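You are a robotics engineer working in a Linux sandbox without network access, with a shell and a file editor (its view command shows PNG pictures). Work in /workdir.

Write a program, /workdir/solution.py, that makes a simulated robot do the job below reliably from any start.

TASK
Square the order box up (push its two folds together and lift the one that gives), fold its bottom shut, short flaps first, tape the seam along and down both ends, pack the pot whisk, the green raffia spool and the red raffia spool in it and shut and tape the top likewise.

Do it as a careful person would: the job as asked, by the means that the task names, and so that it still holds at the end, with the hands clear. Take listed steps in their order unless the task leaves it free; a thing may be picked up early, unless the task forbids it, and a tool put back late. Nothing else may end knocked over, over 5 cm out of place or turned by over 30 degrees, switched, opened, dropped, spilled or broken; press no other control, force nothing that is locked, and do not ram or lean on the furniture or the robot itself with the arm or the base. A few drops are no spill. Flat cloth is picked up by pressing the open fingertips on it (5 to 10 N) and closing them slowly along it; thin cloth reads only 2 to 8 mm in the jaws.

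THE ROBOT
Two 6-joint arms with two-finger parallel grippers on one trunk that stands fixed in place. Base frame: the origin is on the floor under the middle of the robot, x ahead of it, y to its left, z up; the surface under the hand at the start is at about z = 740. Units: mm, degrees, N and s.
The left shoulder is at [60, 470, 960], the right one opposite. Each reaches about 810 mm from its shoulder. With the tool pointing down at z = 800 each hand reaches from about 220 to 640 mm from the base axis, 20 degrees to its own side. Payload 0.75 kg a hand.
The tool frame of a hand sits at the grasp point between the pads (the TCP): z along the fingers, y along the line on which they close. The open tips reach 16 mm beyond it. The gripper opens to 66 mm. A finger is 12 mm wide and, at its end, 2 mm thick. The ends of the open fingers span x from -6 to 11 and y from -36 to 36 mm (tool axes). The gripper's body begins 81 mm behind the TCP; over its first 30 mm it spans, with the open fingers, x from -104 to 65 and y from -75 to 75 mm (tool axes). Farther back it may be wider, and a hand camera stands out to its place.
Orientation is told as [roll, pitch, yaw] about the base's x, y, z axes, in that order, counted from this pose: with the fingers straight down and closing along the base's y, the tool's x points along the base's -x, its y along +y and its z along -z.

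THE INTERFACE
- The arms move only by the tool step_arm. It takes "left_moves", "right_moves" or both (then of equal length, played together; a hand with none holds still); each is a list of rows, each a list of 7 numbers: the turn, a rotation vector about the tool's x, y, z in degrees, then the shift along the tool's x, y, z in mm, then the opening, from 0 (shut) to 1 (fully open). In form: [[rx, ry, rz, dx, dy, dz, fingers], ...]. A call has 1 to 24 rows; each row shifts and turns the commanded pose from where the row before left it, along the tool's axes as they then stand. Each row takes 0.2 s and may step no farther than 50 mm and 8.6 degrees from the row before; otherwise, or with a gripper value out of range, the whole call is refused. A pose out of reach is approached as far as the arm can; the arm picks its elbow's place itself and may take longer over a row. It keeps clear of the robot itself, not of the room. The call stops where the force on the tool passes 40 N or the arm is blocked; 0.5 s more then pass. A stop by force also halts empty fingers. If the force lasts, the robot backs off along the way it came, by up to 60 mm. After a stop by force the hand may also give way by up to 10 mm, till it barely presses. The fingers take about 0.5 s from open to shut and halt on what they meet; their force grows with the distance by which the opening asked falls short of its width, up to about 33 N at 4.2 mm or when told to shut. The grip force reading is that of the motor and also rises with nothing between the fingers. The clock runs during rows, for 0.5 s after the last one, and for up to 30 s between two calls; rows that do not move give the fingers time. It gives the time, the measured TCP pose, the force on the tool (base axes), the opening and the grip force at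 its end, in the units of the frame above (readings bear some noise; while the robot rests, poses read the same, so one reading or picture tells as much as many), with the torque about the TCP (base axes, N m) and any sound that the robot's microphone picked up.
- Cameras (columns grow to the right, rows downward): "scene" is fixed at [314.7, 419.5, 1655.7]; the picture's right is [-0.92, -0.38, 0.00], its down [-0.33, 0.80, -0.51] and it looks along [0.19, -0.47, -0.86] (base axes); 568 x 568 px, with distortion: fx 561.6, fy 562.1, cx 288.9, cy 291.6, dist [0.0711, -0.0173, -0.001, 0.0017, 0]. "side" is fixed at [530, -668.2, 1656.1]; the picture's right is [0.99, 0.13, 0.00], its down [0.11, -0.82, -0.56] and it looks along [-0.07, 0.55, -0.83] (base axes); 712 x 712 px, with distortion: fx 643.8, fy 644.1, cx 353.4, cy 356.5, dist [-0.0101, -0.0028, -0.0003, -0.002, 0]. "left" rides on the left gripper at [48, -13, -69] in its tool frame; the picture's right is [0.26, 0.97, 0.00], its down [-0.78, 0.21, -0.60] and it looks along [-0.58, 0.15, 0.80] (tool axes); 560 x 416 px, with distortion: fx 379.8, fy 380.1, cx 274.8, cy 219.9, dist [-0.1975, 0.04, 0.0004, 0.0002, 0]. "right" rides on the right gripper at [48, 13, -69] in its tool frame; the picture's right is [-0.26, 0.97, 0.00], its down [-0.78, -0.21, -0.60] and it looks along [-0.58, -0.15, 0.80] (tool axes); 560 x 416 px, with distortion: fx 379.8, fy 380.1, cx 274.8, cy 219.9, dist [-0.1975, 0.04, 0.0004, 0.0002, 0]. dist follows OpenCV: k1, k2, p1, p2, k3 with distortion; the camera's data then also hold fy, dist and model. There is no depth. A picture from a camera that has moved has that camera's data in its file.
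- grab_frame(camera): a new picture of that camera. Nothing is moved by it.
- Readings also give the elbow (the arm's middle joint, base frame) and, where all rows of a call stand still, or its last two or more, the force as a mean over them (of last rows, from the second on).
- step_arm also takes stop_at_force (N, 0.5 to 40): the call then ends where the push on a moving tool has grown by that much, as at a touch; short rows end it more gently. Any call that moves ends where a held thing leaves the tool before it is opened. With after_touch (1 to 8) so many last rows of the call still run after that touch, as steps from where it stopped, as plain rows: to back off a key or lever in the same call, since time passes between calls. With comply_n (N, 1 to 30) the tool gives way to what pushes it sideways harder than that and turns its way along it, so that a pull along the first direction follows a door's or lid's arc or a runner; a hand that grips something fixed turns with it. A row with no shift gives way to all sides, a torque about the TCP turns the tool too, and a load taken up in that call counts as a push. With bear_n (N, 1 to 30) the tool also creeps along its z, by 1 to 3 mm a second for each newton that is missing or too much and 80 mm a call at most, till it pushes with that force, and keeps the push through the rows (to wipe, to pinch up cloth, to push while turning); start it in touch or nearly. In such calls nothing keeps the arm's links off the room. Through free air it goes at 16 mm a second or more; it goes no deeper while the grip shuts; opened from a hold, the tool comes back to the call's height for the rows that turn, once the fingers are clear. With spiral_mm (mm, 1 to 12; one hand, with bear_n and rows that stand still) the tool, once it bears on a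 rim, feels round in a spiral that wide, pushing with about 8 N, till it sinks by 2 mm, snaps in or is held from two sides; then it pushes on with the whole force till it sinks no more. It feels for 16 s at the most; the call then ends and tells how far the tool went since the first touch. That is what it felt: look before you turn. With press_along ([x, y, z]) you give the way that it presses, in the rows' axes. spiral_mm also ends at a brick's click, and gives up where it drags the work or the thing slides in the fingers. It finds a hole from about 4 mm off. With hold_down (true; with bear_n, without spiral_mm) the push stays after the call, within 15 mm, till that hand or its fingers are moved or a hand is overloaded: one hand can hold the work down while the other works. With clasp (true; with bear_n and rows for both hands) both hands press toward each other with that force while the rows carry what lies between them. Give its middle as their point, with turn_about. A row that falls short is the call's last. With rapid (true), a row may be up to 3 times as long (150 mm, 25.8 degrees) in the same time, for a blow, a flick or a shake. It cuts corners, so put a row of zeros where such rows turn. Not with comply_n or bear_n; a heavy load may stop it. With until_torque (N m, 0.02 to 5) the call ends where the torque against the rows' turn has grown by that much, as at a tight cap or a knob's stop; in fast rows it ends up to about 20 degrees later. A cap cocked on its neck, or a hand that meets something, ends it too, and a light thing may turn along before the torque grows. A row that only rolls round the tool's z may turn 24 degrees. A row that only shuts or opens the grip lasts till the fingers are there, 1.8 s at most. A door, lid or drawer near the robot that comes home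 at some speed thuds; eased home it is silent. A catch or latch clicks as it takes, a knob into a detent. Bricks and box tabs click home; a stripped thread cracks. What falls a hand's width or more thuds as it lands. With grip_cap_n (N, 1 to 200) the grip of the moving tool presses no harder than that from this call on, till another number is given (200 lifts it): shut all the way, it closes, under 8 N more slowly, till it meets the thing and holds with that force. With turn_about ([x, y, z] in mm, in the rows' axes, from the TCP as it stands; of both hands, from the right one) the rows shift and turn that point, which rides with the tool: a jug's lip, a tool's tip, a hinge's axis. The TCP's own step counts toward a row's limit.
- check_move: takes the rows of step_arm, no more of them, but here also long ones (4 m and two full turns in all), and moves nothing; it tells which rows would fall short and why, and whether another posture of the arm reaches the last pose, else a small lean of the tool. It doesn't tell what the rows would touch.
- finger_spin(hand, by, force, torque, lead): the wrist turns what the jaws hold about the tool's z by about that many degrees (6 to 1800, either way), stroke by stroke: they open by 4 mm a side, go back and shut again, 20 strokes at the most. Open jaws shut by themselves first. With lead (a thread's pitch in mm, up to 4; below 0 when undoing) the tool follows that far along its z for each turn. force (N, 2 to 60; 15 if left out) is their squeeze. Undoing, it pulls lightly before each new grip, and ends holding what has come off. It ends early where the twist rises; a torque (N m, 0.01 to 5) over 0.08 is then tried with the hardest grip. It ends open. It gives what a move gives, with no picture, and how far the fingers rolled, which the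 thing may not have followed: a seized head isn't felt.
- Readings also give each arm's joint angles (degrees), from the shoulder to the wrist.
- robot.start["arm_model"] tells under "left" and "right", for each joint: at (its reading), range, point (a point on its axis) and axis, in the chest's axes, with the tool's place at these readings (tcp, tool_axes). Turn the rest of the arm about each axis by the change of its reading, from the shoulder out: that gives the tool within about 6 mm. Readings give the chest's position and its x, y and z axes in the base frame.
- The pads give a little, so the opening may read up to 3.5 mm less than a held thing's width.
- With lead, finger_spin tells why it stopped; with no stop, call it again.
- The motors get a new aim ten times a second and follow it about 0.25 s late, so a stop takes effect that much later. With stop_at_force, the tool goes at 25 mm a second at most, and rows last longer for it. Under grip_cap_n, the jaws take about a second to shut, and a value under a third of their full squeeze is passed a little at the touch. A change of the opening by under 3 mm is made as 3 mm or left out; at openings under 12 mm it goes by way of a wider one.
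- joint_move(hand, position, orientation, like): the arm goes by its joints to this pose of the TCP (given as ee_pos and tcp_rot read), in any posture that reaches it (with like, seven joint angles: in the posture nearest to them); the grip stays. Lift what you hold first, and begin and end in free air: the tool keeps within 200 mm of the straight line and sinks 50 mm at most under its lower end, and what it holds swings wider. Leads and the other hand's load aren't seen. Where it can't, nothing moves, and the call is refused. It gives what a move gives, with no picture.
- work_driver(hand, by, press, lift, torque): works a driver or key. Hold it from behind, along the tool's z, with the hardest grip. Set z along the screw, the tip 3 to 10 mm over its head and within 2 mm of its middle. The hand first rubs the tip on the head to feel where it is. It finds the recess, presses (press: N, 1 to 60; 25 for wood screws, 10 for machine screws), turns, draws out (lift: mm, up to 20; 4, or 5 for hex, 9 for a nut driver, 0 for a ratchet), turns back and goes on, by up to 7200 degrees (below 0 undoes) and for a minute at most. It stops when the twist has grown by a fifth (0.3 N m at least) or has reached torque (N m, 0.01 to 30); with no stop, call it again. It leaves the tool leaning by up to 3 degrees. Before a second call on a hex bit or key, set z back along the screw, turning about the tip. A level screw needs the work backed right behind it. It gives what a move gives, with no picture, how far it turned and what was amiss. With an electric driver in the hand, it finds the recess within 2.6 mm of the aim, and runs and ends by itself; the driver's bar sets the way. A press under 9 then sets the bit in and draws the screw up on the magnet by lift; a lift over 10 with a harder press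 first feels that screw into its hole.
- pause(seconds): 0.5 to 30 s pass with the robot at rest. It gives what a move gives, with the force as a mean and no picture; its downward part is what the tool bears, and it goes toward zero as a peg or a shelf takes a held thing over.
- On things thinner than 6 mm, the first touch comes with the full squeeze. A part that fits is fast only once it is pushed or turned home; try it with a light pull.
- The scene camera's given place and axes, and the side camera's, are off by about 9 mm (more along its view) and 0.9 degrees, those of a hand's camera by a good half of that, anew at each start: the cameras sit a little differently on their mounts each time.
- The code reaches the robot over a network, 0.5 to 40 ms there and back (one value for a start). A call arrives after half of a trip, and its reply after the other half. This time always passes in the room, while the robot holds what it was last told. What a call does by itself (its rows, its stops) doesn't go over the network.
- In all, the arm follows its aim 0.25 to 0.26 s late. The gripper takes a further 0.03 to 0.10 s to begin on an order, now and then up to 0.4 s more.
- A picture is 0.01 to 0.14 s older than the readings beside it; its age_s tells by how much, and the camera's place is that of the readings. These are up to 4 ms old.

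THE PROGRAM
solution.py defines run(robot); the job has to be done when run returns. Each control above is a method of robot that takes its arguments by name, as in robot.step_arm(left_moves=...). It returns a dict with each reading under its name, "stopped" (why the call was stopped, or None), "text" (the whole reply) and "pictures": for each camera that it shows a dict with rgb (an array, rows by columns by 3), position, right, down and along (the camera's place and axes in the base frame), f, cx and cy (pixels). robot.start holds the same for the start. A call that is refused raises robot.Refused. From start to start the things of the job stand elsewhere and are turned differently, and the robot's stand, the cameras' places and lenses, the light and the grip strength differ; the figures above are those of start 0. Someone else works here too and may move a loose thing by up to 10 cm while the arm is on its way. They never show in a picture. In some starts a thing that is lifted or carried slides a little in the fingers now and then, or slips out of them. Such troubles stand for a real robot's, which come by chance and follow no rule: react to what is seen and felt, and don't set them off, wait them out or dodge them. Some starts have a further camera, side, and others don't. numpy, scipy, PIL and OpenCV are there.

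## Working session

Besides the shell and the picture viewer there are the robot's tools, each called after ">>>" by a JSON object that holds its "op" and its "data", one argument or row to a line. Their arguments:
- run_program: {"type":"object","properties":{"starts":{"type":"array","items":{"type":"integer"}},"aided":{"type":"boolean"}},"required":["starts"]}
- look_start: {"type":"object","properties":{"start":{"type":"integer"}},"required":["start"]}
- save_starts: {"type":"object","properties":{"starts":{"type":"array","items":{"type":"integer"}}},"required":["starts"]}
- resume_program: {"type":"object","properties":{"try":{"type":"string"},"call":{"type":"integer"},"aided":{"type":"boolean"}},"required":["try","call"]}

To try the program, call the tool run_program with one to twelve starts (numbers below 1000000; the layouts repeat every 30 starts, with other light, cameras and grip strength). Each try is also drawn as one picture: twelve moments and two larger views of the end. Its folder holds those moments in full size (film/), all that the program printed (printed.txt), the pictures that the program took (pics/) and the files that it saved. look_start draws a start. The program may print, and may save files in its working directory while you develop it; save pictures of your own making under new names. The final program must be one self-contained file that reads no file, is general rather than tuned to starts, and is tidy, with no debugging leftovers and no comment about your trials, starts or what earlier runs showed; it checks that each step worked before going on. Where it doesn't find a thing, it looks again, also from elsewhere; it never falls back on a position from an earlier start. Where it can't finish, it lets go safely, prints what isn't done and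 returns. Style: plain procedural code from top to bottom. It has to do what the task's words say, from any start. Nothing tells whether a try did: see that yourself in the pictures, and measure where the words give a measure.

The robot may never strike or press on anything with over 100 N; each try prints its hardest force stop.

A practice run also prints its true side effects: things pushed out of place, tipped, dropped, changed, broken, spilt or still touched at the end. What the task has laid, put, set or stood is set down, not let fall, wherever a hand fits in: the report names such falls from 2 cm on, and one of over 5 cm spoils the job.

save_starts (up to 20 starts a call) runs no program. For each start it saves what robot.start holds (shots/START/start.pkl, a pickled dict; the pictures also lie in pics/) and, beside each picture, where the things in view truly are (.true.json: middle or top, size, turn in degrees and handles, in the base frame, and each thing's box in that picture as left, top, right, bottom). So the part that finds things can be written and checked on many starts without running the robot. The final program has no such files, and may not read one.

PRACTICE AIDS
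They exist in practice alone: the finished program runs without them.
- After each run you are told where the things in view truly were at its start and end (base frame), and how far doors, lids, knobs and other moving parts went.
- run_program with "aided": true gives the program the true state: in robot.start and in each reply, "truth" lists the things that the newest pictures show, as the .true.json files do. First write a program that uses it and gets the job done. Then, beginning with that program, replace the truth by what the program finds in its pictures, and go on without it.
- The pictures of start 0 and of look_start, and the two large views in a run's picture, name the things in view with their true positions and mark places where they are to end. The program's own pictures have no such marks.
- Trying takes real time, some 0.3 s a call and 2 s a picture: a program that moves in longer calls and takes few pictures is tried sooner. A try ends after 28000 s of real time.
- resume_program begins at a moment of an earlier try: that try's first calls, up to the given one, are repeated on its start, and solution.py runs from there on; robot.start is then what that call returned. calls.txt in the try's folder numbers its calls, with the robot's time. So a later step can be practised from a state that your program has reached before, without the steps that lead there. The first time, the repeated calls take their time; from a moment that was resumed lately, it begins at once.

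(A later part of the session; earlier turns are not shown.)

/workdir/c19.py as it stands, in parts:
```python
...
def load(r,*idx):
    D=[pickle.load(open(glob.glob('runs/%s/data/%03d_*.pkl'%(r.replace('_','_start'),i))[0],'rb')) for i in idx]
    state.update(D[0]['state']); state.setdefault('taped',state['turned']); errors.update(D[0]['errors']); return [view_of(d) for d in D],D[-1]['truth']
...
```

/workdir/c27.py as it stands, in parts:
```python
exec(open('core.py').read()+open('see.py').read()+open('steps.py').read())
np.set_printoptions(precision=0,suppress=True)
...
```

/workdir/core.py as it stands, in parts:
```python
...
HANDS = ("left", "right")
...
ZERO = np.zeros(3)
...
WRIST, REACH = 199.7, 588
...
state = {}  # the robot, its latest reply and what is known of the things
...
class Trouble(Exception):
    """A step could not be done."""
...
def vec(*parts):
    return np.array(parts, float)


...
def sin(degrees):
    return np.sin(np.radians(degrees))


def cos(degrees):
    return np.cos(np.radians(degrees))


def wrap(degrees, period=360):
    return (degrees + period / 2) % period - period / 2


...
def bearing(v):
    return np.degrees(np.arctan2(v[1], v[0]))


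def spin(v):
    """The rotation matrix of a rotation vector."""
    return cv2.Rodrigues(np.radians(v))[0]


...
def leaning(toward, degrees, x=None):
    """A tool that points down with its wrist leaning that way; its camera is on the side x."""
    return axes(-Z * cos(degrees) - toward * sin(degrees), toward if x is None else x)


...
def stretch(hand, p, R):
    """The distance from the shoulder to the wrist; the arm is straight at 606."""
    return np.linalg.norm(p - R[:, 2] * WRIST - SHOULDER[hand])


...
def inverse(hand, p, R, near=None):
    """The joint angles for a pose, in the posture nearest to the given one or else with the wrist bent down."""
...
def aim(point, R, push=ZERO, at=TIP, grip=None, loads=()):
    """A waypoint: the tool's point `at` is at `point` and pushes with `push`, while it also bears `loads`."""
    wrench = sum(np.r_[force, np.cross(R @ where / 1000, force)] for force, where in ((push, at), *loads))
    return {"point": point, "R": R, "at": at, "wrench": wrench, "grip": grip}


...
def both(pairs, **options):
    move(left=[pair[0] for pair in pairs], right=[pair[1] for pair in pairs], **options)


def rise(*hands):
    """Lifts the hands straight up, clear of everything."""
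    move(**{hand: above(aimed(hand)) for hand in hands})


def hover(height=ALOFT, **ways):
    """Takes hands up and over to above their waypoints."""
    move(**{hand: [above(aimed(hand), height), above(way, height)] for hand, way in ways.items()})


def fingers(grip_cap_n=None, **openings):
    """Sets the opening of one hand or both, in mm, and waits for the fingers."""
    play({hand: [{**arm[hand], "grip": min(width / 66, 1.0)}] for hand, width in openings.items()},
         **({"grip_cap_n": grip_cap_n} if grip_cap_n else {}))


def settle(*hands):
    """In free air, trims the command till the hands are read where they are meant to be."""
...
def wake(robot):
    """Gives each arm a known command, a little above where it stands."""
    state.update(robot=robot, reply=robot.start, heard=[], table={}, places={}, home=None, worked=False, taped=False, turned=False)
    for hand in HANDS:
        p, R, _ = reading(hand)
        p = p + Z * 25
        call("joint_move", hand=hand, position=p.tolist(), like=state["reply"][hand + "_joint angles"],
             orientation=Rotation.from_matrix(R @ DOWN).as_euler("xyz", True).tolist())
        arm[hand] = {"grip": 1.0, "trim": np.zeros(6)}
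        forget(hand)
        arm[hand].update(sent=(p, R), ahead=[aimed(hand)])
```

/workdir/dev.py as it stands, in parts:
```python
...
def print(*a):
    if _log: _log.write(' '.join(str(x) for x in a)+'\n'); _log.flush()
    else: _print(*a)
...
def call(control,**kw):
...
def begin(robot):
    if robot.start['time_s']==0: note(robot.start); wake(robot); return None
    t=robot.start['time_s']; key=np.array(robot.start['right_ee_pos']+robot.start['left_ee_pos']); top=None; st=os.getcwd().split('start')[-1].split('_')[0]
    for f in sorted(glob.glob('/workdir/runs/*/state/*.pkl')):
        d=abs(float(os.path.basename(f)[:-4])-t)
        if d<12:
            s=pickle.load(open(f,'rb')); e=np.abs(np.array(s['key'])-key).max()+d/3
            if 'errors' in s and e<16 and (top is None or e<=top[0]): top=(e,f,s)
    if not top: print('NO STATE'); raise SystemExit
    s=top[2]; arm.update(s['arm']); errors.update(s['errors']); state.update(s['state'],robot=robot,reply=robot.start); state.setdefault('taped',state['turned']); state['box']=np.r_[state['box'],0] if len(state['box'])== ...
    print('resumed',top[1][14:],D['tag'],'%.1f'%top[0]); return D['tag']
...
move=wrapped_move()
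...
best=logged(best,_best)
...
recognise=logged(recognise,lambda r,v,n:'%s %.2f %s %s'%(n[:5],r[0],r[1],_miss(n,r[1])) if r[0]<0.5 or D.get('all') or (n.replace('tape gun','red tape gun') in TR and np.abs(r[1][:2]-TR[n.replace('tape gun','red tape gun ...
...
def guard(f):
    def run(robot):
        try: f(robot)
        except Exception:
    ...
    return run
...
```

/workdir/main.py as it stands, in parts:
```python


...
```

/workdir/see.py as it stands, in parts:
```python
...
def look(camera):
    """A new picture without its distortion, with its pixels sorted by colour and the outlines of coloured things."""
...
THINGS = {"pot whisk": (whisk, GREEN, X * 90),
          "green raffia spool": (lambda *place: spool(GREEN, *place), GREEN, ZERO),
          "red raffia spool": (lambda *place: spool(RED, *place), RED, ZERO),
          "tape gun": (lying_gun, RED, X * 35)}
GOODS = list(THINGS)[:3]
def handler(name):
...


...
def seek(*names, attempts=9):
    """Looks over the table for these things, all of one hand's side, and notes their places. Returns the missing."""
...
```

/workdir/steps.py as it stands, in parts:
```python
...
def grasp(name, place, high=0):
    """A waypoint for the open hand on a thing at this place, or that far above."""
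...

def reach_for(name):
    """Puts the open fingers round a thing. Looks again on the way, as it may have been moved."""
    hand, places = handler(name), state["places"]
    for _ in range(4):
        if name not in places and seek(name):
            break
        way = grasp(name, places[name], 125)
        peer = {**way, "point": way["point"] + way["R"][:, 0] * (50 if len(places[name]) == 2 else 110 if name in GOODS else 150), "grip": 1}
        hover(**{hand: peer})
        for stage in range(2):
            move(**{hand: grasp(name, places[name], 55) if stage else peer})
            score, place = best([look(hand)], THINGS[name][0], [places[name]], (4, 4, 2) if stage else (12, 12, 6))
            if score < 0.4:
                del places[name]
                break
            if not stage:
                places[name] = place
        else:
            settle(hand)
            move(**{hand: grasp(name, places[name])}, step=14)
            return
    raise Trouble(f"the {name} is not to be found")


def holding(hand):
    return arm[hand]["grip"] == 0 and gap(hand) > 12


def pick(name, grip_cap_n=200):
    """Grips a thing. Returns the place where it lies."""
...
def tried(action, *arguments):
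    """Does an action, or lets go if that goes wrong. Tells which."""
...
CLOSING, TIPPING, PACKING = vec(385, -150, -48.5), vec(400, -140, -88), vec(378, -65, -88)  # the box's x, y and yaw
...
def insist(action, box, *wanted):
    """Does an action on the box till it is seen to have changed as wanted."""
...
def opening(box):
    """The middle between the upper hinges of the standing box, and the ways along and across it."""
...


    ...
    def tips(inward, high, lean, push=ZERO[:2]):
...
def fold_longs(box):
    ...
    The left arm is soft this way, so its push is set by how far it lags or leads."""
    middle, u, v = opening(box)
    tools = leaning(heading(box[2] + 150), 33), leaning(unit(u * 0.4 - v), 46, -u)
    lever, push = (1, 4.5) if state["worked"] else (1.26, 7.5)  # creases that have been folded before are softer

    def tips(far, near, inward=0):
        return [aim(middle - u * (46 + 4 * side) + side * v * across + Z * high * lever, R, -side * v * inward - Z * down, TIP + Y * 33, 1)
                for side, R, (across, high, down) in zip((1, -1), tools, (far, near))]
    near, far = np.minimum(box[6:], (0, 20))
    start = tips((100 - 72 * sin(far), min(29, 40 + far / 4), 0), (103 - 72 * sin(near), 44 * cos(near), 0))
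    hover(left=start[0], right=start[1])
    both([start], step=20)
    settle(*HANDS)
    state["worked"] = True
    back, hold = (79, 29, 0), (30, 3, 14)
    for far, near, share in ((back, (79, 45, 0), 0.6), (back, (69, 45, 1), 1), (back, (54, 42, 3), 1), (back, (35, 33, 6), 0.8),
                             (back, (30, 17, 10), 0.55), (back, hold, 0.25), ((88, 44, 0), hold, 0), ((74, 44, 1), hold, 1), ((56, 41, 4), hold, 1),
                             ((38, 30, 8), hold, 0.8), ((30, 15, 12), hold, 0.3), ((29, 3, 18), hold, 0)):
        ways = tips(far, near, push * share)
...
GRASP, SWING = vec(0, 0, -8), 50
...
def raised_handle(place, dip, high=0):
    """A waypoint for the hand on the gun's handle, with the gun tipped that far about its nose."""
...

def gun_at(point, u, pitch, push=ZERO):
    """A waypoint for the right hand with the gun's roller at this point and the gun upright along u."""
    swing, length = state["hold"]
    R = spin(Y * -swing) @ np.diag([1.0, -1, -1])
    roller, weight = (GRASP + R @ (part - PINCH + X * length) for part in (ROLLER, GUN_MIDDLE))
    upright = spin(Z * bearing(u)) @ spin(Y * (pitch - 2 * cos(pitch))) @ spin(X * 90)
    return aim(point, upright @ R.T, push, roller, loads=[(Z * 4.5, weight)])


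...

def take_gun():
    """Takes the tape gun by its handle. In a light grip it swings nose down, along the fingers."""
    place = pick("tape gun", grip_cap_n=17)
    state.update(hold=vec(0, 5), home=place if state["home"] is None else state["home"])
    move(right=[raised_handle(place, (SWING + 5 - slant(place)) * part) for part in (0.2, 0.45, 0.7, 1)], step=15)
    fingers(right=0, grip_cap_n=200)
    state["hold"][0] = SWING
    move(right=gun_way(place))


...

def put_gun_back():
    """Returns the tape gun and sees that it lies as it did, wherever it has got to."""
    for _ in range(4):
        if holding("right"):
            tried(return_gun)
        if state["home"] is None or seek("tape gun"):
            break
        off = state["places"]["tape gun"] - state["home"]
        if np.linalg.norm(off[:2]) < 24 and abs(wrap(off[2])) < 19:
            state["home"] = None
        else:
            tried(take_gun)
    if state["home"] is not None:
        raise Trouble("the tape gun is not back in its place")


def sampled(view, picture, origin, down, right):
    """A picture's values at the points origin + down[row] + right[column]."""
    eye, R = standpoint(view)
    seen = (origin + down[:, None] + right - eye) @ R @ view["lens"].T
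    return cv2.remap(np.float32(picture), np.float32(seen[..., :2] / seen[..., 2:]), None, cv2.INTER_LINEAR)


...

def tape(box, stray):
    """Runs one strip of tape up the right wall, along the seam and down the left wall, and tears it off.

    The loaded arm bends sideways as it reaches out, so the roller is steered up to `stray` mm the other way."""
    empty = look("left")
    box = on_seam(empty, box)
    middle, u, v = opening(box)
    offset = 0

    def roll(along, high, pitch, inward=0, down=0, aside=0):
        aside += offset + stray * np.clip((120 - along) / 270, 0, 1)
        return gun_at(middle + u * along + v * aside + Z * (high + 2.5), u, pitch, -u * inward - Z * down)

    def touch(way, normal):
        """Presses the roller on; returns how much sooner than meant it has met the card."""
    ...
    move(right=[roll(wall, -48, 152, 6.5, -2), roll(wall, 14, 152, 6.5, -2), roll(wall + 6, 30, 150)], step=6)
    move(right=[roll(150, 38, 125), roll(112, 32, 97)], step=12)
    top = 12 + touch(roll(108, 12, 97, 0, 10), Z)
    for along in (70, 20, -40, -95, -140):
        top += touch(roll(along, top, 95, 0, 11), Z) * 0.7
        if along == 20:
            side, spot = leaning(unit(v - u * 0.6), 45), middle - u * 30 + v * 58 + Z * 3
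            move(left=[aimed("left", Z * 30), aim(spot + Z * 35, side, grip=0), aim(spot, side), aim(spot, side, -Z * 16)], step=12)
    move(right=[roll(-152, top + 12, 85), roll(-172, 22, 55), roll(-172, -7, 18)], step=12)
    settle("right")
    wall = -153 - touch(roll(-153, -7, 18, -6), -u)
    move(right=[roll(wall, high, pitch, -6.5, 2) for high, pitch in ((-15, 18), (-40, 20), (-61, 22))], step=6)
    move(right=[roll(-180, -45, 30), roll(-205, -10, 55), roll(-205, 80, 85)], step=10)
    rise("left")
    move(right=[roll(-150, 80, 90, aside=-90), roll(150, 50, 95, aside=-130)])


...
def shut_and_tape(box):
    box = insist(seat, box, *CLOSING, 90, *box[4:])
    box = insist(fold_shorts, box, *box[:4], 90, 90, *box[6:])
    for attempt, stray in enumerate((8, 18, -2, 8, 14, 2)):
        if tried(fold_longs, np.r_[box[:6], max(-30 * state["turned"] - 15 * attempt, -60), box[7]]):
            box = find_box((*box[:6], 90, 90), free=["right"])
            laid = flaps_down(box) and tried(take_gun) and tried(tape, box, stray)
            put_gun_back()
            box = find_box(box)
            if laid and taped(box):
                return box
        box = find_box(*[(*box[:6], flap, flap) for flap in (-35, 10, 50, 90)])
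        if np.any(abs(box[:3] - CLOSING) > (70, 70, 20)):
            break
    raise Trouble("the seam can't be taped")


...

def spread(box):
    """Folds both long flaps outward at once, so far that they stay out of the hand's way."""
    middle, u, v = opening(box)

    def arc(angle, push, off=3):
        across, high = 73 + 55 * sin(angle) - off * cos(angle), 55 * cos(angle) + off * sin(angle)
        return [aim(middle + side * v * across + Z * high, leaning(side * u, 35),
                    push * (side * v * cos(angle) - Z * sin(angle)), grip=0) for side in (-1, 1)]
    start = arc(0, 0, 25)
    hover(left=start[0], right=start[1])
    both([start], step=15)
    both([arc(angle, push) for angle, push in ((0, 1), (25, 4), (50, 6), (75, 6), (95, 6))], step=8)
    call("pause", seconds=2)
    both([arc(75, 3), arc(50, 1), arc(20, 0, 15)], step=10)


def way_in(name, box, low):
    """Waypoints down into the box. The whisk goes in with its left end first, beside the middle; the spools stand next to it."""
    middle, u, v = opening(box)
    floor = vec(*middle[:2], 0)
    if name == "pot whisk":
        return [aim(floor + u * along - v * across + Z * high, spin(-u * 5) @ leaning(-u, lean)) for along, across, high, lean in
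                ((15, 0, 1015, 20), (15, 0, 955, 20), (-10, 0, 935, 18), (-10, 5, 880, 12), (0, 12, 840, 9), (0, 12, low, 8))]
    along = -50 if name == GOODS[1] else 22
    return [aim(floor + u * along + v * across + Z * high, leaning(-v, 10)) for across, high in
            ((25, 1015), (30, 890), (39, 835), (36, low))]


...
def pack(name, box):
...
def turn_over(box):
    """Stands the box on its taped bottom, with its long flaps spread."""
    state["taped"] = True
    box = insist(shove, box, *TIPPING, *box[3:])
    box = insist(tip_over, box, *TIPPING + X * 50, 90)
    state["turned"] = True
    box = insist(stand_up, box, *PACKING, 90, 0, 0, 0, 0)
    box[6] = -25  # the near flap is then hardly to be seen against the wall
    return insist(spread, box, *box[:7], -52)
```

View /workdir/v/a.png

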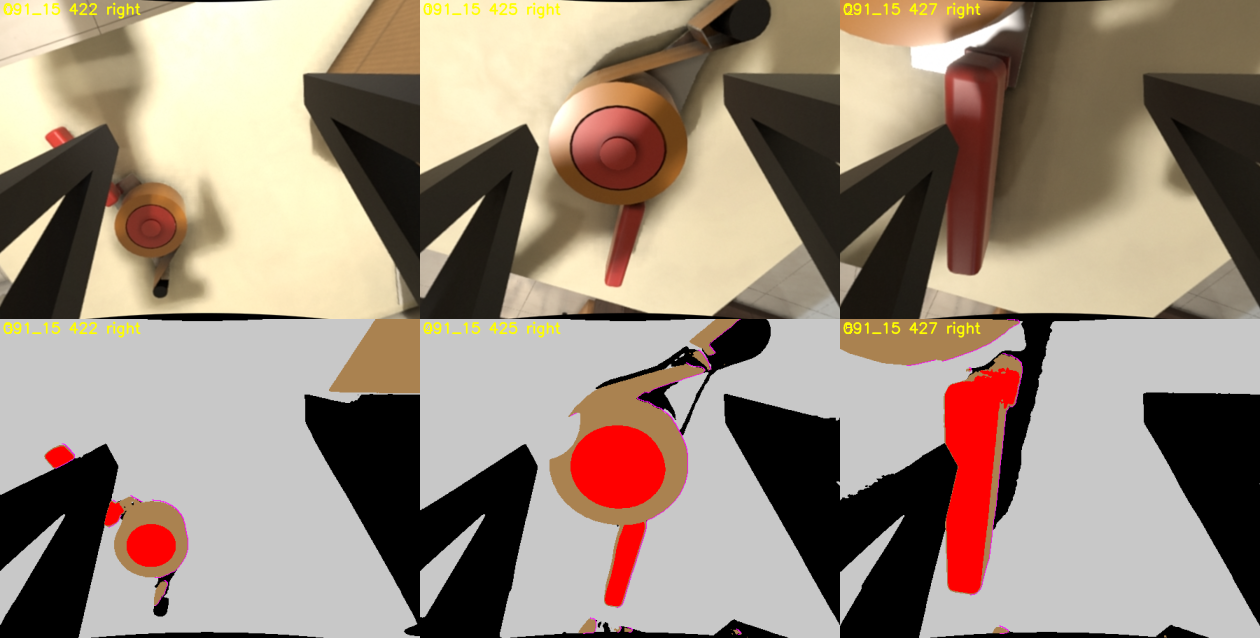

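```bash
cd /workdir && cp steps.py old/steps_093.py && python3 - <<'E'
s=open('steps.py').read()
def rep(a,b):
    global s
    assert s.count(a)==1,(s.count(a),a); s=s.replace(a,b)
def between(a,b,new):
    global s
    i=s.index(a); j=s.index(b,i); s=s[:i]+new+s[j:]
between('def reach_for(name):','def holding(hand):','''def peer_at(name):
    """Takes a close look at a thing and notes its place; seeks it first if need be. Tells whether it is found."""
    hand, places = handler(name), state["places"]
    if name not in places and seek(name):
        return False
    known = places.pop(name)
    way = grasp(name, known, 125)
    way.update(point=way["point"] + way["R"][:, 0] * (50 if len(known) == 2 else 110 if name in GOODS else 150), grip=1)
    hover(**{hand: way})
    move(**{hand: way})
    views = [look(hand)]
    guesses = [guess for guess in (known, recognise(views, name)[1]) if guess is not None]
    score, place = best(views, THINGS[name][0], guesses, (12, 12, 6))
    if score > 0.35:
        places[name] = place
    return name in places


def reach_for(name):
    """Puts the open fingers round a thing. Looks again on the way, as it may have been moved."""
    hand, places = handler(name), state["places"]
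    for _ in range(4):
        if peer_at(name):
            move(**{hand: grasp(name, places[name], 55)})
            if best([look(hand)], THINGS[name][0], [places[name]], (4, 4, 2))[0] > 0.35:
                settle(hand)
                move(**{hand: grasp(name, places[name])}, step=14)
                return
    raise Trouble(f"the {name} is not to be found")


''')
between('def take_gun():','    move(right=[raised_handle(place, (SWING','''def at_home(place, slack):
    return state["home"] is not None and np.linalg.norm((place - state["home"])[:2]) < slack and abs(wrap(place[2] - state["home"][2])) < 19


def take_gun():
    """Takes the tape gun by its handle. In a light grip it swings nose down, along the fingers."""
    place = pick("tape gun", grip_cap_n=17)
    state.update(hold=vec(0, 5), home=state["home"] if state["borrowed"] or at_home(place, 32) else place, borrowed=True)
''')
between('def put_gun_back():','def sampled(','''def put_gun_back():
    """Returns the tape gun and sees that it lies as it did, wherever it has got to."""
    for _ in range(4):
        if holding("right"):
            tried(return_gun)
            state["places"]["tape gun"] = state["home"]
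        if state["borrowed"] and peer_at("tape gun") and at_home(state["places"]["tape gun"], 26):
            state["borrowed"] = False
        if not state["borrowed"]:
            return
        tried(take_gun)
    raise Trouble("the tape gun is not back in its place")


''')
rep('''def gun_at(point, u, pitch, push=ZERO):
    """A waypoint for the right hand with the gun's roller at this point and the gun upright along u."""
    swing, length = state["hold"]
    R = spin(Y * -swing) @''','''def gun_at(point, yaw, pitch, push, sway):
    """A waypoint for the right hand with the roller at this point and the gun upright, once it has swayed that far."""
    swing, length = state["hold"]
    R = spin(Y * (sway - swing)) @''')
rep("upright = spin(Z * bearing(u)) @","upright = spin(Z * yaw) @")
rep('''def tape(box, stray):''','''def tape(box, sway):''')
rep('''    The loaded arm bends sideways as it reaches out, so the roller is steered up to `stray` mm the other way."""''',
'''    The loaded arm twists as it reaches out, so the gun is turned by up to `sway` degrees the other way."""''')
rep('''        aside += offset + stray * np.clip((120 - along) / 270, 0, 1)
        return gun_at(middle + u * along + v * aside + Z * (high + 2.5), u, pitch, -u * inward - Z * down)
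''','''        point, out = middle + u * along + v * (aside + offset) + Z * (high + 2.5), np.clip((120 - along) / 270, 0, 1)
        return gun_at(point, box[2] + 3 * out * cos(pitch), pitch, -u * inward - Z * down, sway * out)
''')
between("    move(right=[roll(-152, top + 12, 85)","    rise(\"left\")",'''    move(right=[roll(-152, top + 12, 85), roll(-172, 22, 55), roll(-172, -12, 18)], step=12)
    settle("right")
    wall = -153 - np.clip(touch(roll(-153, -12, 18, -6), -u), -5, 12)
    move(right=[roll(wall, high, 19, -6.5, down) for high, down in ((-18, 2), (-56, 2), (-50, -2), (18, -2))], step=6)
    move(right=[roll(-175, 35, 30), roll(-205, 80, 85)], step=10)
''')
rep("for attempt, stray in enumerate((8, 18, -2, 8, 14, 2)):\n        if tried(fold_longs, np.r_[box[:6], max(-30 * state[\"turned\"] - 15 * attempt, -60), box[7]]):","for sway in (4, 7, 1, 4, 6, 2):\n        if tried(fold_longs, box):")
rep("tried(tape, box, stray)","tried(tape, box, sway)")
rep('''    near, far = np.minimum(box[6:], (0, 20))
    start = tips((100 - 72 * sin(far), min(29, 40 + far / 4), 0), (103 - 72 * sin(near), 44 * cos(near), 0))
''','''    start = tips((157, 26, 0), (160, 26, 0))
''')
between('def spread(box):','def way_in(','''def spread(box):
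    """Pinches both long flaps and bends them outward, so far that they stay out of the hand's way."""
    middle, u, v = opening(box)

    def pinch(angle, radius=32, grip=None):
        turns = {side: spin(-u * side * angle) for side in (-1, 1)}
        return [aim(middle + side * (u * 75 + v * 76.5) + turn @ Z * radius, turn @ leaning(side * u, 25 + angle * 0.4), grip=grip)
                for side, turn in turns.items()]
    start = pinch(0, 100, 1)
    hover(left=start[0], right=start[1])
    both([start])
    settle(*HANDS)
    both([pinch(0)], step=15)
    fingers(left=0, right=0)
    if min(map(gap, HANDS)) < 1:
        raise Trouble("the fingers have missed a flap")
    both([pinch(angle) for angle in (25, 50, 75)], step=10, turn=5)
    call("pause", seconds=2)
    both([pinch(45)], step=10, turn=5)
    fingers(left=66, right=66)
    both([pinch(45, 100)], step=15)


''')
rep('''    box[6] = -25  # the near flap is then hardly to be seen against the wall
    return insist(spread, box, *box[:7], -52)''','''    return insist(spread, box, *box[:6], -40, -40)''')
open('steps.py','w').write(s)
s=open('core.py').read()
rep("home=None, worked=False","home=None, borrowed=False, worked=False")
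open('core.py','w').write(s)
s=open('dev.py').read()
rep("state.setdefault('taped',state['turned']);","state.setdefault('taped',state['turned']); state.setdefault('borrowed',False);")
open('dev.py','w').write(s)
E
cat > c28.py <<'E'
exec(open('core.py').read()+open('see.py').read()+open('steps.py').read())
np.set_printoptions(precision=0,suppress=True)
state.update(turned=True)
middle,u,v=opening(PACKING)
for angle,r in((0,100),(0,32),(25,32),(50,32),(75,32),(45,100)):
  o=''
  for h,side in zip(HANDS,(-1,1)):
    turn=spin(-u*side*angle); w=aim(middle + side * (u * 75 + v * 76.5) + turn @ Z * r, turn @ leaning(side * u, 25 + angle * 0.4))
    p=w['point']-w['R']@w['at']; o+=' %s s%.0f w%s q%s'%(h,stretch(h,p,w['R']),p-w['R'][:,2]*WRIST,inverse(h,p,w['R']))
  print(angle,o)
E
python3 c28.py; ./L 200 091_start12 'stand_up|spread|pack|seat|shorts'; ./L 200 091_start17 'stand_up|spread|pack|seat|shorts'
```

```text
0  left s487 w[ 296.   95. 1162.] q[ 58.  18.  84.  15.  57. -36.] right s511 w[ 460. -225. 1162.] q[ 32.  23.  76.  23.  69. -67.]
0  left s463 w[ 296.   95. 1094.] q[ 58.  22.  92.  17.  46. -40.] right s488 w[ 460. -225. 1094.] q[ 32.  27.  84.  25.  59. -72.]
25  left s387 w[ 206.  124. 1056.] q[ 67.  15. 112. -30.  14.  -2.] right s544 w[ 550. -254. 1056.] q[ 24.  43.  64.  42.  84. -69.]
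50  left s332 w[151. 152. 986.] q[  74.   18.  125. -137.   31.   93.] right s578 w[ 605. -282.  986.] q[ 19.  59.  46.  58. 100. -54.]
75  left s309 w[140. 176. 907.] q[ 75.  30. 130.  23. -63. -85.] right s583 w[ 616. -306.  907.] q[ 16.  68.  43.  74. 105. -37.]
45  left s341 w[ 110.  145. 1049.] q[  81.    9.  123. -103.   26.   66.] right s624 w[ 646. -275. 1049.] q[ 18.  66.  20.  58. 110. -42.]
091_start12
stand_up@137 #137 [384 -147 -49 84 3 4 -1 6] 0.75 T[383 -150 876] -49 th 84 bot 0 0 0 1 top 0 0 1 0
seat@155 #155 [383 -151 -47 90 1 3 -2 6] 0.74 T[383 -154 876] -48 th 90 bot 0 0 0 1 top 0 0 1 0
fold_shorts@172 #172 [382 -150 -47 89 90 90 -3 5] 0.80 T[384 -153 876] -48 th 88 bot 91 93 0 1 top 0 0 0 1
stand_up@380 #380 [381 -71 -89 92 6 2 -1 8] 0.75 T[382 -73 802] -90 wz -100 th 87 bot 89 90 90 90 top 0 0 1 1
   CLOSE 15 row 9/13 [351 -56 1224] spread:1289
spread@389 #389 [375 -70 -88 92 4 -11 -50 -19] 0.85 T[374 -71 802] -88 wz -100 th 87 bot 89 90 90 90 top 0 0 -50 -48
   CLOSE 21 row 9/12 [372 -61 1222] spread:1289
spread@398 #398 [370 -69 -88 93 5 5 -57 -58] 0.88 T[371 -71 802] -89 wz -100 th 87 bot 89 89 90 90 top 0 0 -55 -58
pack@402 #402 [370 -68 -88 93 5 4 -58 -58] 0.88 T[371 -71 802] -89 wz -100 th 87 bot 89 89 90 90 top 0 0 -55 -58
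pack@425 #425 [370 -69 -88 93 5 4 -58 -59] 0.82 T[371 -71 802] -89 wz -100 th 87 bot 89 89 90 90 top 0 0 -55 -58
pack@446 #446 [370 -70 -89 93 4 7 -57 -57] 0.83 T[371 -71 802] -89 wz -100 th 87 bot 89 89 90 90 top 0 0 -55 -58
seat@477 #477 [387 -150 -49 92 2 2 -59 -58] 0.78 T[388 -152 802] -50 wz -100 th 87 bot 89 89 90 90 top 0 0 -55 -58
fold_shorts@490 #490 [391 -155 -49 93 90 90 -59 -58] 0.84 T[392 -157 802] -50 wz -100 th 87 bot 89 89 90 90 top 90 88 -55 -58
091_start17
stand_up@120 #120 [382 -146 -49 85 2 4 1 8] 0.80 T[380 -153 876] -50 th 84 bot 0 0 0 1 top 0 0 1 0
seat@135 #135 [385 -150 -47 90 -2 2 -2 8] 0.82 T[383 -156 876] -48 th 90 bot -1 0 0 1 top 0 0 1 0
fold_shorts@148 #148 [383 -149 -48 88 90 90 1 3] 0.80 T[381 -154 876] -49 th 87 bot 99 100 0 0 top 0 0 0 1
stand_up@421 #421 [384 -72 -88 91 -16 -8 -15 7] 0.81 T[382 -77 802] -89 wz -100 th 87 bot 90 90 89 90 top 0 0 1 1
spread@430 #430 [329 -67 -84 93 1 -9 -18 -27] 0.82 T[327 -68 802] -85 wz -100 th 87 bot 89 90 89 90 top 0 0 -48 -17
spread@439 #439 [273 -68 -80 92 4 -9 -14 -47] 0.82 T[275 -71 802] -81 wz -100 th 87 bot 89 89 89 90 top 0 0 -47 -16
pack@447 #447 [271 -67 -80 92 4 -3 -22 -52] 0.81 T[275 -71 802] -81 wz -100 th 87 bot 89 89 89 90 top 0 0 -47 -16
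pack@472 #473 [270 -67 -80 92 2 1 -22 -50] 0.78 T[274 -70 802] -81 wz -100 th 87 bot 89 89 89 90 top 0 0 -47 -16
pack@498 #498 [270 -67 -80 92 4 2 -22 -51] 0.75 T[274 -70 802] -81 wz -100 th 87 bot 89 89 89 90 top 0 0 -47 -16
seat@533 #533 [388 -147 -50 92 2 3 -17 -54] 0.82 T[388 -152 803] -51 wz -100 th 87 bot 89 89 89 90 top 0 -1 -47 -16
fold_shorts@547 #547 [391 -152 -49 93 90 90 -16 -51] 0.83 T[389 -158 802] -50 wz -100 th 87 bot 89 89 89 89 top 86 88 -47 -16
```

View /workdir/start0/pics/000_side.png

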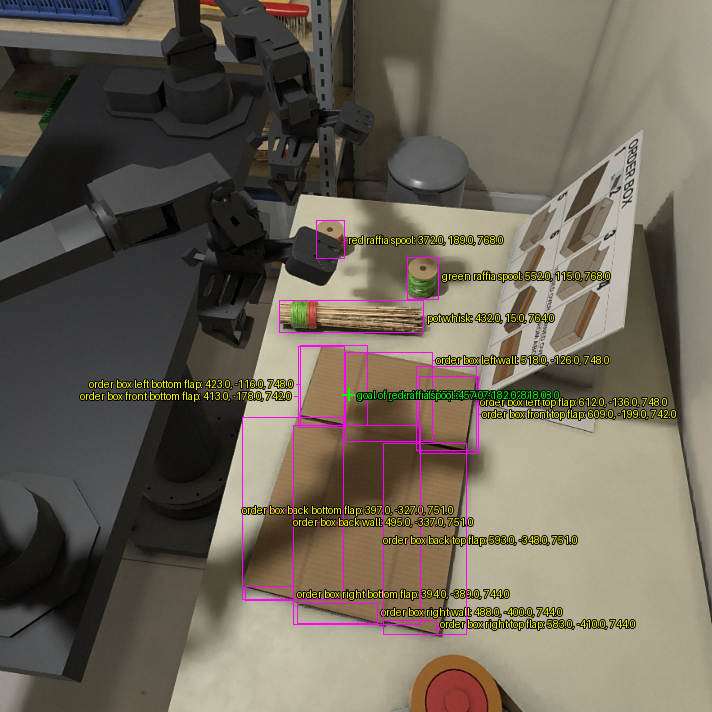

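```bash
cd /workdir && cat > c28.py <<'E'
exec(open('core.py').read()+open('see.py').read()+open('steps.py').read())
np.set_printoptions(precision=0,suppress=True)
state.update(turned=True)
middle,u,v=opening(PACKING)
for h,side,Ls in(('left',-1,((0,0),(10,0),(15,0.1),(40,0.45))),('right',1,((25,.4),(30,.4)))):
 for L0,k in Ls:
  o=''
  for angle,r in((0,32),(20,32),(40,32),(55,32),(68,32),(40,90)):
    turn=spin(-u*side*angle); w=aim(middle + side * (u * 75 + v * 76.5) + turn @ Z * r, turn @ leaning(side * u, L0 + angle * k))
    p=w['point']-w['R']@w['at']; o+=' | s%.0f w%s q%s'%(stretch(h,p,w['R']),(p-w['R'][:,2]*WRIST)[::2],inverse(h,p,w['R'])[3:])
  print(h,L0,k,o)
E
python3 c28.py; python3 - <<'E'
import glob,json
for f in sorted(glob.glob('/workdir/shots/*/pics/*scene*.true.json'))[:3]:
    d=json.load(open(f)); d=d if isinstance(d,list) else d.get('things',d); print([t['name'] for t in d if 'box' not in t['name']])
E
```

```text
left 0 0  | s546 w[ 299. 1113.] q[ -0.  80. -25.] | s513 w[ 215. 1098.] q[-21.  69.  -9.] | s488 w[ 140. 1055.] q[-44.  66.  12.] | s478 w[  97. 1007.] q[-60.  70.  27.] | s475 w[ 70. 958.] q[-72.  77.  37.] | s495 w[ 103. 1099.] q[-42.  73.  10.]
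left 10 0  | s513 w[ 298. 1110.] q[  5.  66. -29.] | s478 w[ 214. 1095.] q[-19.  54. -10.] | s452 w[ 141. 1053.] q[-49.  52.  17.] | s440 w[  97. 1006.] q[-69.  59.  34.] | s437 w[ 71. 957.] q[-81.  68.  45.] | s459 w[ 103. 1097.] q[-46.  60.  14.]
left 15 0.1  | s496 w[ 297. 1106.] q[  8.  59. -31.] | s454 w[ 215. 1090.] q[-18.  43. -11.] | s420 w[ 145. 1047.] q[-57.  40.  24.] | s402 w[ 104. 1000.] q[-81.  48.  45.] | s395 w[ 80. 953.] q[-95.  59.  57.] | s427 w[ 107. 1091.] q[-51.  48.  19.]
left 40 0.45  | s416 w[ 294. 1065.] q[ 45.  30. -68.] | s358 w[ 233. 1031.] q[ 117.   10. -150.] | s317 w[197. 980.] q[ -3. -32. -43.] | s303 w[188. 939.] q[ -2. -51. -57.] | s301 w[193. 906.] q[ -7. -65. -67.] | s311 w[ 159. 1024.] q[ 11. -24. -52.]
right 25 0.4  | s488 w[ 460. 1094.] q[ 25.  59. -72.] | s534 w[ 534. 1067.] q[ 39.  80. -70.] | s568 w[ 588. 1016.] q[ 51.  95. -61.] | s581 w[611. 970.] q[ 62. 102. -50.] | s584 w[618. 928.] q[ 70. 105. -41.] | s609 w[ 626. 1061.] q[ 54. 108. -45.]
right 30 0.4  | s478 w[ 461. 1086.] q[ 32.  56. -78.] | s523 w[ 531. 1057.] q[ 44.  77. -74.] | s555 w[ 581. 1007.] q[ 55.  91. -64.] | s566 w[600. 962.] q[ 64.  98. -55.] | s568 w[604. 922.] q[ 72. 100. -46.] | s595 w[ 618. 1051.] q[ 57. 102. -51.]
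['pot whisk', 'green raffia spool', 'red raffia spool']
['pot whisk', 'green raffia spool', 'red raffia spool']
['pot whisk', 'green raffia spool', 'red raffia spool']
```

```bash
cd /workdir && python3 - <<'E'
s=open('steps.py').read()
def rep(a,b):
    global s
    assert s.count(a)==1,(s.count(a),a); s=s.replace(a,b)
rep('''        turns = {side: spin(-u * side * angle) for side in (-1, 1)}
        return [aim(middle + side * (u * 75 + v * 76.5) + turn @ Z * radius, turn @ leaning(side * u, 25 + angle * 0.4), grip=grip)
                for side, turn in turns.items()]''','''        return [aim(middle + side * (u * 75 + v * 76.5) + turn @ Z * radius, turn @ leaning(side * u, lean), grip=grip)
                for side, turn, lean in ((-1, spin(u * angle), 20), (1, spin(-u * angle), 30 + angle * 0.4))]''')
rep("(25, 50, 75)], step=10, turn=5)","(23, 46, 68)], step=10, turn=5)")
rep("both([pinch(45)], step=10, turn=5)","both([pinch(40)], step=10, turn=5)")
rep("both([pinch(45, 100)], step=15)","both([pinch(40, 85)], step=15)")
open('steps.py','w').write(s)
E
cat > e1.py <<'E'
def go(r):
    begin(r); box=state['box']; TRACE['spread']=('scene',); SPLIT.add('spread')
    box=insist(spread, box, *box[:6], -40, -40); TRACE.clear()
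run=guard(go)
E
./mk see.py steps.py main.py dev.py e1.py
```

```text
(no output)
```

>>> {"op": "resume_program", "data": {
  "try": "091_start13",
  "call": 280,
  "aided": true
}}

```text
start 13: the program ran to its end; ended at 547 s after 27 calls; force stops 0; side effects: none; picture: runs/094_start13/film.png
truly, at the start (base frame, mm): order box middle [465.0, -161.0, 742.0], turned -89.0 degrees; pot whisk middle [532.0, 70.0, 764.0], turned -76.0 degrees; order box inside top [410.0, -162.0, 818.0], turned -89.0 degrees; green raffia spool middle [391.0, 210.0, 768.0], turned 2.0 degrees; red raffia spool middle [322.0, 134.0, 768.0], turned 141.0 degrees; order box left bottom flap middle [369.0, -100.0, 748.0], turned to 0.0 degrees (shut 90.0, open 0.0); order box front bottom flap middle [366.0, -162.0, 742.0], turned to 0.0 degrees (shut 90.0, open 0.0); order box left wall middle [464.0, -98.0, 748.0], turned to 2.0 degrees (shut 90.0, open 0.0); order box back bottom flap middle [368.0, -312.0, 751.0], turned to 0.0 degrees (shut 90.0, open 0.0); order box left top flap middle [559.0, -97.0, 748.0], turned to 0.0 degrees (shut 90.0, open 0.0); order box back wall middle [467.0, -311.0, 751.0], turned to 178.0 degrees (shut 90.0, open 0.0); order box right bottom flap middle [373.0, -375.0, 744.0], turned to -0.0 degrees (shut 90.0, open 0.0); order box front top flap middle [564.0, -159.0, 742.0], turned to 0.0 degrees (shut 90.0, open 0.0); order box right wall middle [468.0, -374.0, 744.0], turned to 2.0 degrees (shut 90.0, open 0.0); order box back top flap middle [566.0, -309.0, 751.0], turned to 0.0 degrees (shut 90.0, open 0.0)
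truly, at the end (base frame, mm): order box middle [459.0, -72.0, 802.0], turned -91.0 degrees; pot whisk middle [448.0, 176.0, 764.0], turned -90.0 degrees; order box inside top [382.0, -70.0, 748.0], turned -91.0 degrees; green raffia spool middle [392.0, 253.0, 768.0], turned 2.0 degrees; red raffia spool middle [490.0, 255.0, 768.0], turned 141.0 degrees; order box right top flap middle [380.0, -211.0, 897.0], turned to 0.0 degrees (shut 90.0, open 0.0); order box back top flap middle [284.0, -71.0, 895.0], turned to -32.9 degrees (shut 90.0, open 0.0); order box left top flap middle [384.0, 68.0, 897.0], turned to 0.0 degrees (shut 90.0, open 0.0); order box right wall middle [380.0, -211.0, 802.0], turned to 89.2 degrees (shut 90.0, open 0.0); order box back wall middle [305.0, -71.0, 802.0], turned to 90.8 degrees (shut 90.0, open 0.0); order box left wall middle [384.0, 68.0, 802.0], turned to 89.2 degrees (shut 90.0, open 0.0); order box front top flap middle [479.0, -72.0, 895.0], turned to -32.3 degrees (shut 90.0, open 0.0); order box right bottom flap middle [380.0, -173.0, 746.0], turned to 90.7 degrees (shut 90.0, open 0.0); order box back bottom flap middle [343.0, -72.0, 742.0], turned to 90.3 degrees (shut 90.0, open 0.0); order box left bottom flap middle [384.0, 30.0, 746.0], turned to 90.9 degrees (shut 90.0, open 0.0); order box front bottom flap middle [421.0, -71.0, 742.0], turned to 90.4 degrees (shut 90.0, open 0.0)
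truly, parts that move: order box left bottom flap turns from 90 (shut) to 0 (open) degrees: 0 at the start, -12.2 to 154.7 on the way, 90.9 at the end; order box front bottom flap turns from 90 (shut) to 0 (open) degrees: 0 at the start, 0 to 90.6 on the way, 90.4 at the end; order box left wall turns from 90 (shut) to 0 (open) degrees: 2 at the start, 2 to 135 on the way, 89.2 at the end; order box back bottom flap turns from 90 (shut) to 0 (open) degrees: 0 at the start, -15.4 to 90.5 on the way, 90.3 at the end; order box left top flap turns from 90 (shut) to 0 (open) degrees: 0 at the start, 0 to 0 on the way, 0 at the end; order box back wall turns from 90 (shut) to 0 (open) degrees: 178 at the start, 45 to 178 on the way, 90.8 at the end; order box right bottom flap turns from 90 (shut) to 0 (open) degrees: -0 at the start, -12.2 to 156.7 on the way, 90.7 at the end; order box front top flap turns from 90 (shut) to 0 (open) degrees: 0 at the start, -61.6 to 2.6 on the way, -32.3 at the end
```

```bash
cd /workdir; ./M 170
```

```text
094_start13

resumed 091_start13/state/517.5.pkl stand_up 0.4
 spread:1303 l e[-1 4 -5] F[-8 13 -8] w66 | r e[1 -10 -4] F[-11 -6 -6] w66 #282 T[382 -70 802] -90 th 89 bot 91 91 90 90
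 spread:1304 l e[-3 3 -5] F[2 -2 4] w66 | r e[4 -8 -4] F[1 -0 4] w66 #284 T[382 -70 802] -90 th 89 bot 91 91 90 90
 spread:1306 l e[1 -2 3] F[1 -2 4] w66 | r e[-1 -3 5] F[1 2 5] w66 #289 T[382 -70 802] -90 th 89 bot 91 91 90 90
 spread:1310 l e[1 -1 3] F[7 -12 0] w3 | r e[-3 -1 4] F[-14 -4 1] w3 #292 T[382 -70 802] -90 th 89 bot 91 91 90 90 top 0 0 -16 -17
 spread:1310 l e[-1 -2 5] F[1 -2 5] w3 | r e[-1 -3 5] F[-16 -4 3] w3 #294 T[381 -71 803] -91 th 89 bot 91 91 90 90 top 0 0 -38 -39
 spread:1310 l e[-3 -2 3] F[0 -2 5] w3 | r e[2 -6 4] F[-16 -5 4] w3 #296 T[381 -72 802] -92 th 89 bot 91 90 90 90 top 0 0 -61 -61
 spread:1312 l e[-3 -1 2] F[-0 0 0] w3 | r e[3 -3 2] F[19 6 0] w3 #299 T[382 -71 803] -91 th 89 top 0 0 -39 -39
 spread:1314 l e[-1 -1 -2] F[1 0 -7] w66 | r e[-0 -4 4] F[-21 -5 -1] w66 #302 T[382 -72 802] -91 th 89 top 0 0 -32 -32
spread@307 #307 [383 -69 -91 91 9 -26 -29 -33] 0.87 T[382 -72 802] -91 th 89 top 0 0 -32 -32
END T[382 -72 802] -91 th 89 top 0 0 -32 -32 t 546.7
```

```bash
cd /workdir && python3 - <<'E'
s=open('steps.py').read()
def rep(a,b):
    global s
    assert s.count(a)==1,(s.count(a),a); s=s.replace(a,b)
rep("(23, 46, 68)], step=10, turn=5)","(25, 50, 74)], step=10, turn=5)")
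rep("    return insist(spread, box, *box[:6], -40, -40)","    box[6:] = -35  # the fingers tell better than a picture whether the flaps are spread\n    return insist(spread, box, *box)")
open('steps.py','w').write(s)
E
cat > e1.py <<'E'
def go(r):
    begin(r); box=state['box']; TRACE['touch']=gunrep; TRACE['tape']=gunrep; SPLIT.add('tape'); state['worked']=True
    box[6:]=-35; box=insist(spread, box, *box)
    for n in GOODS: box=pack(n,box)
    shut_and_tape(box)
run=guard(go)
E
./mk see.py steps.py main.py dev.py e1.py
```

```text
(no output)
```

>>> {"op": "resume_program", "data": {
  "try": "091_start13",
  "call": 280,
  "aided": true
}}

```text
start 13: the program ran to its end; ended at 1300 s after 483 calls; force stops 0; side effects: none; picture: runs/095_start13/film.png
truly, at the start (base frame, mm): order box middle [465.0, -161.0, 742.0], turned -89.0 degrees; pot whisk middle [532.0, 70.0, 764.0], turned -76.0 degrees; order box inside top [410.0, -162.0, 818.0], turned -89.0 degrees; green raffia spool middle [391.0, 210.0, 768.0], turned 2.0 degrees; red raffia spool middle [322.0, 134.0, 768.0], turned 141.0 degrees; order box left bottom flap middle [369.0, -100.0, 748.0], turned to 0.0 degrees (shut 90.0, open 0.0); order box front bottom flap middle [366.0, -162.0, 742.0], turned to 0.0 degrees (shut 90.0, open 0.0); order box left wall middle [464.0, -98.0, 748.0], turned to 2.0 degrees (shut 90.0, open 0.0); order box back bottom flap middle [368.0, -312.0, 751.0], turned to 0.0 degrees (shut 90.0, open 0.0); order box left top flap middle [559.0, -97.0, 748.0], turned to 0.0 degrees (shut 90.0, open 0.0); order box back wall middle [467.0, -311.0, 751.0], turned to 178.0 degrees (shut 90.0, open 0.0); order box right bottom flap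 middle [373.0, -375.0, 744.0], turned to -0.0 degrees (shut 90.0, open 0.0); order box front top flap middle [564.0, -159.0, 742.0], turned to 0.0 degrees (shut 90.0, open 0.0); order box right wall middle [468.0, -374.0, 744.0], turned to 2.0 degrees (shut 90.0, open 0.0); order box back top flap middle [566.0, -309.0, 751.0], turned to 0.0 degrees (shut 90.0, open 0.0)
truly, at the end (base frame, mm): order box middle [440.0, -88.0, 802.0], turned -44.0 degrees; pot whisk middle [380.0, -155.0, 772.0], turned -131.0 degrees; order box left top flap middle [315.0, -73.0, 859.0], turned to 90.0 degrees (shut 90.0, open 0.0); order box right top flap middle [459.0, -215.0, 859.0], turned to 90.0 degrees (shut 90.0, open 0.0); order box left wall middle [287.0, -47.0, 802.0], turned to 89.1 degrees (shut 90.0, open 0.0); order box right wall middle [487.0, -241.0, 802.0], turned to 89.1 degrees (shut 90.0, open 0.0); order box back top flap middle [361.0, -172.0, 863.0], turned to 90.0 degrees (shut 90.0, open 0.0); order box left bottom flap middle [315.0, -73.0, 745.0], turned to 89.7 degrees (shut 90.0, open 0.0); order box front top flap middle [413.0, -116.0, 863.0], turned to 90.3 degrees (shut 90.0, open 0.0); order box back wall middle [334.0, -200.0, 802.0], turned to 90.9 degrees (shut 90.0, open 0.0); order box back bottom flap middle [361.0, -172.0, 742.0], turned to 90.0 degrees (shut 90.0, open 0.0); red tape gun middle [442.0, -558.0, 769.0], turned 9.0 degrees
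truly, parts that move: order box left bottom flap turns from 90 (shut) to 0 (open) degrees: 0 at the start, 0 to 91.6 on the way, 89.7 at the end; order box front bottom flap turns from 90 (shut) to 0 (open) degrees: 0 at the start, 0 to 90.4 on the way, 90.1 at the end; order box left wall turns from 90 (shut) to 0 (open) degrees: 2 at the start, 2 to 89.2 on the way, 89.1 at the end; order box back bottom flap turns from 90 (shut) to 0 (open) degrees: 0 at the start, 0 to 90.4 on the way, 90 at the end; order box left top flap turns from 90 (shut) to 0 (open) degrees: 0 at the start, -11.9 to 145.9 on the way, 90 at the end; order box back wall turns from 90 (shut) to 0 (open) degrees: 178 at the start, 90.8 to 178 on the way, 90.9 at the end; order box right bottom flap turns from 90 (shut) to 0 (open) degrees: -0 at the start, -0 to 91.1 on the way, 89.7 at the end; order box front top flap turns from 90 (shut) to 0 (open) degrees: 0 at the start, -68.3 to 90.4 on the way, 90.3 at the end
```

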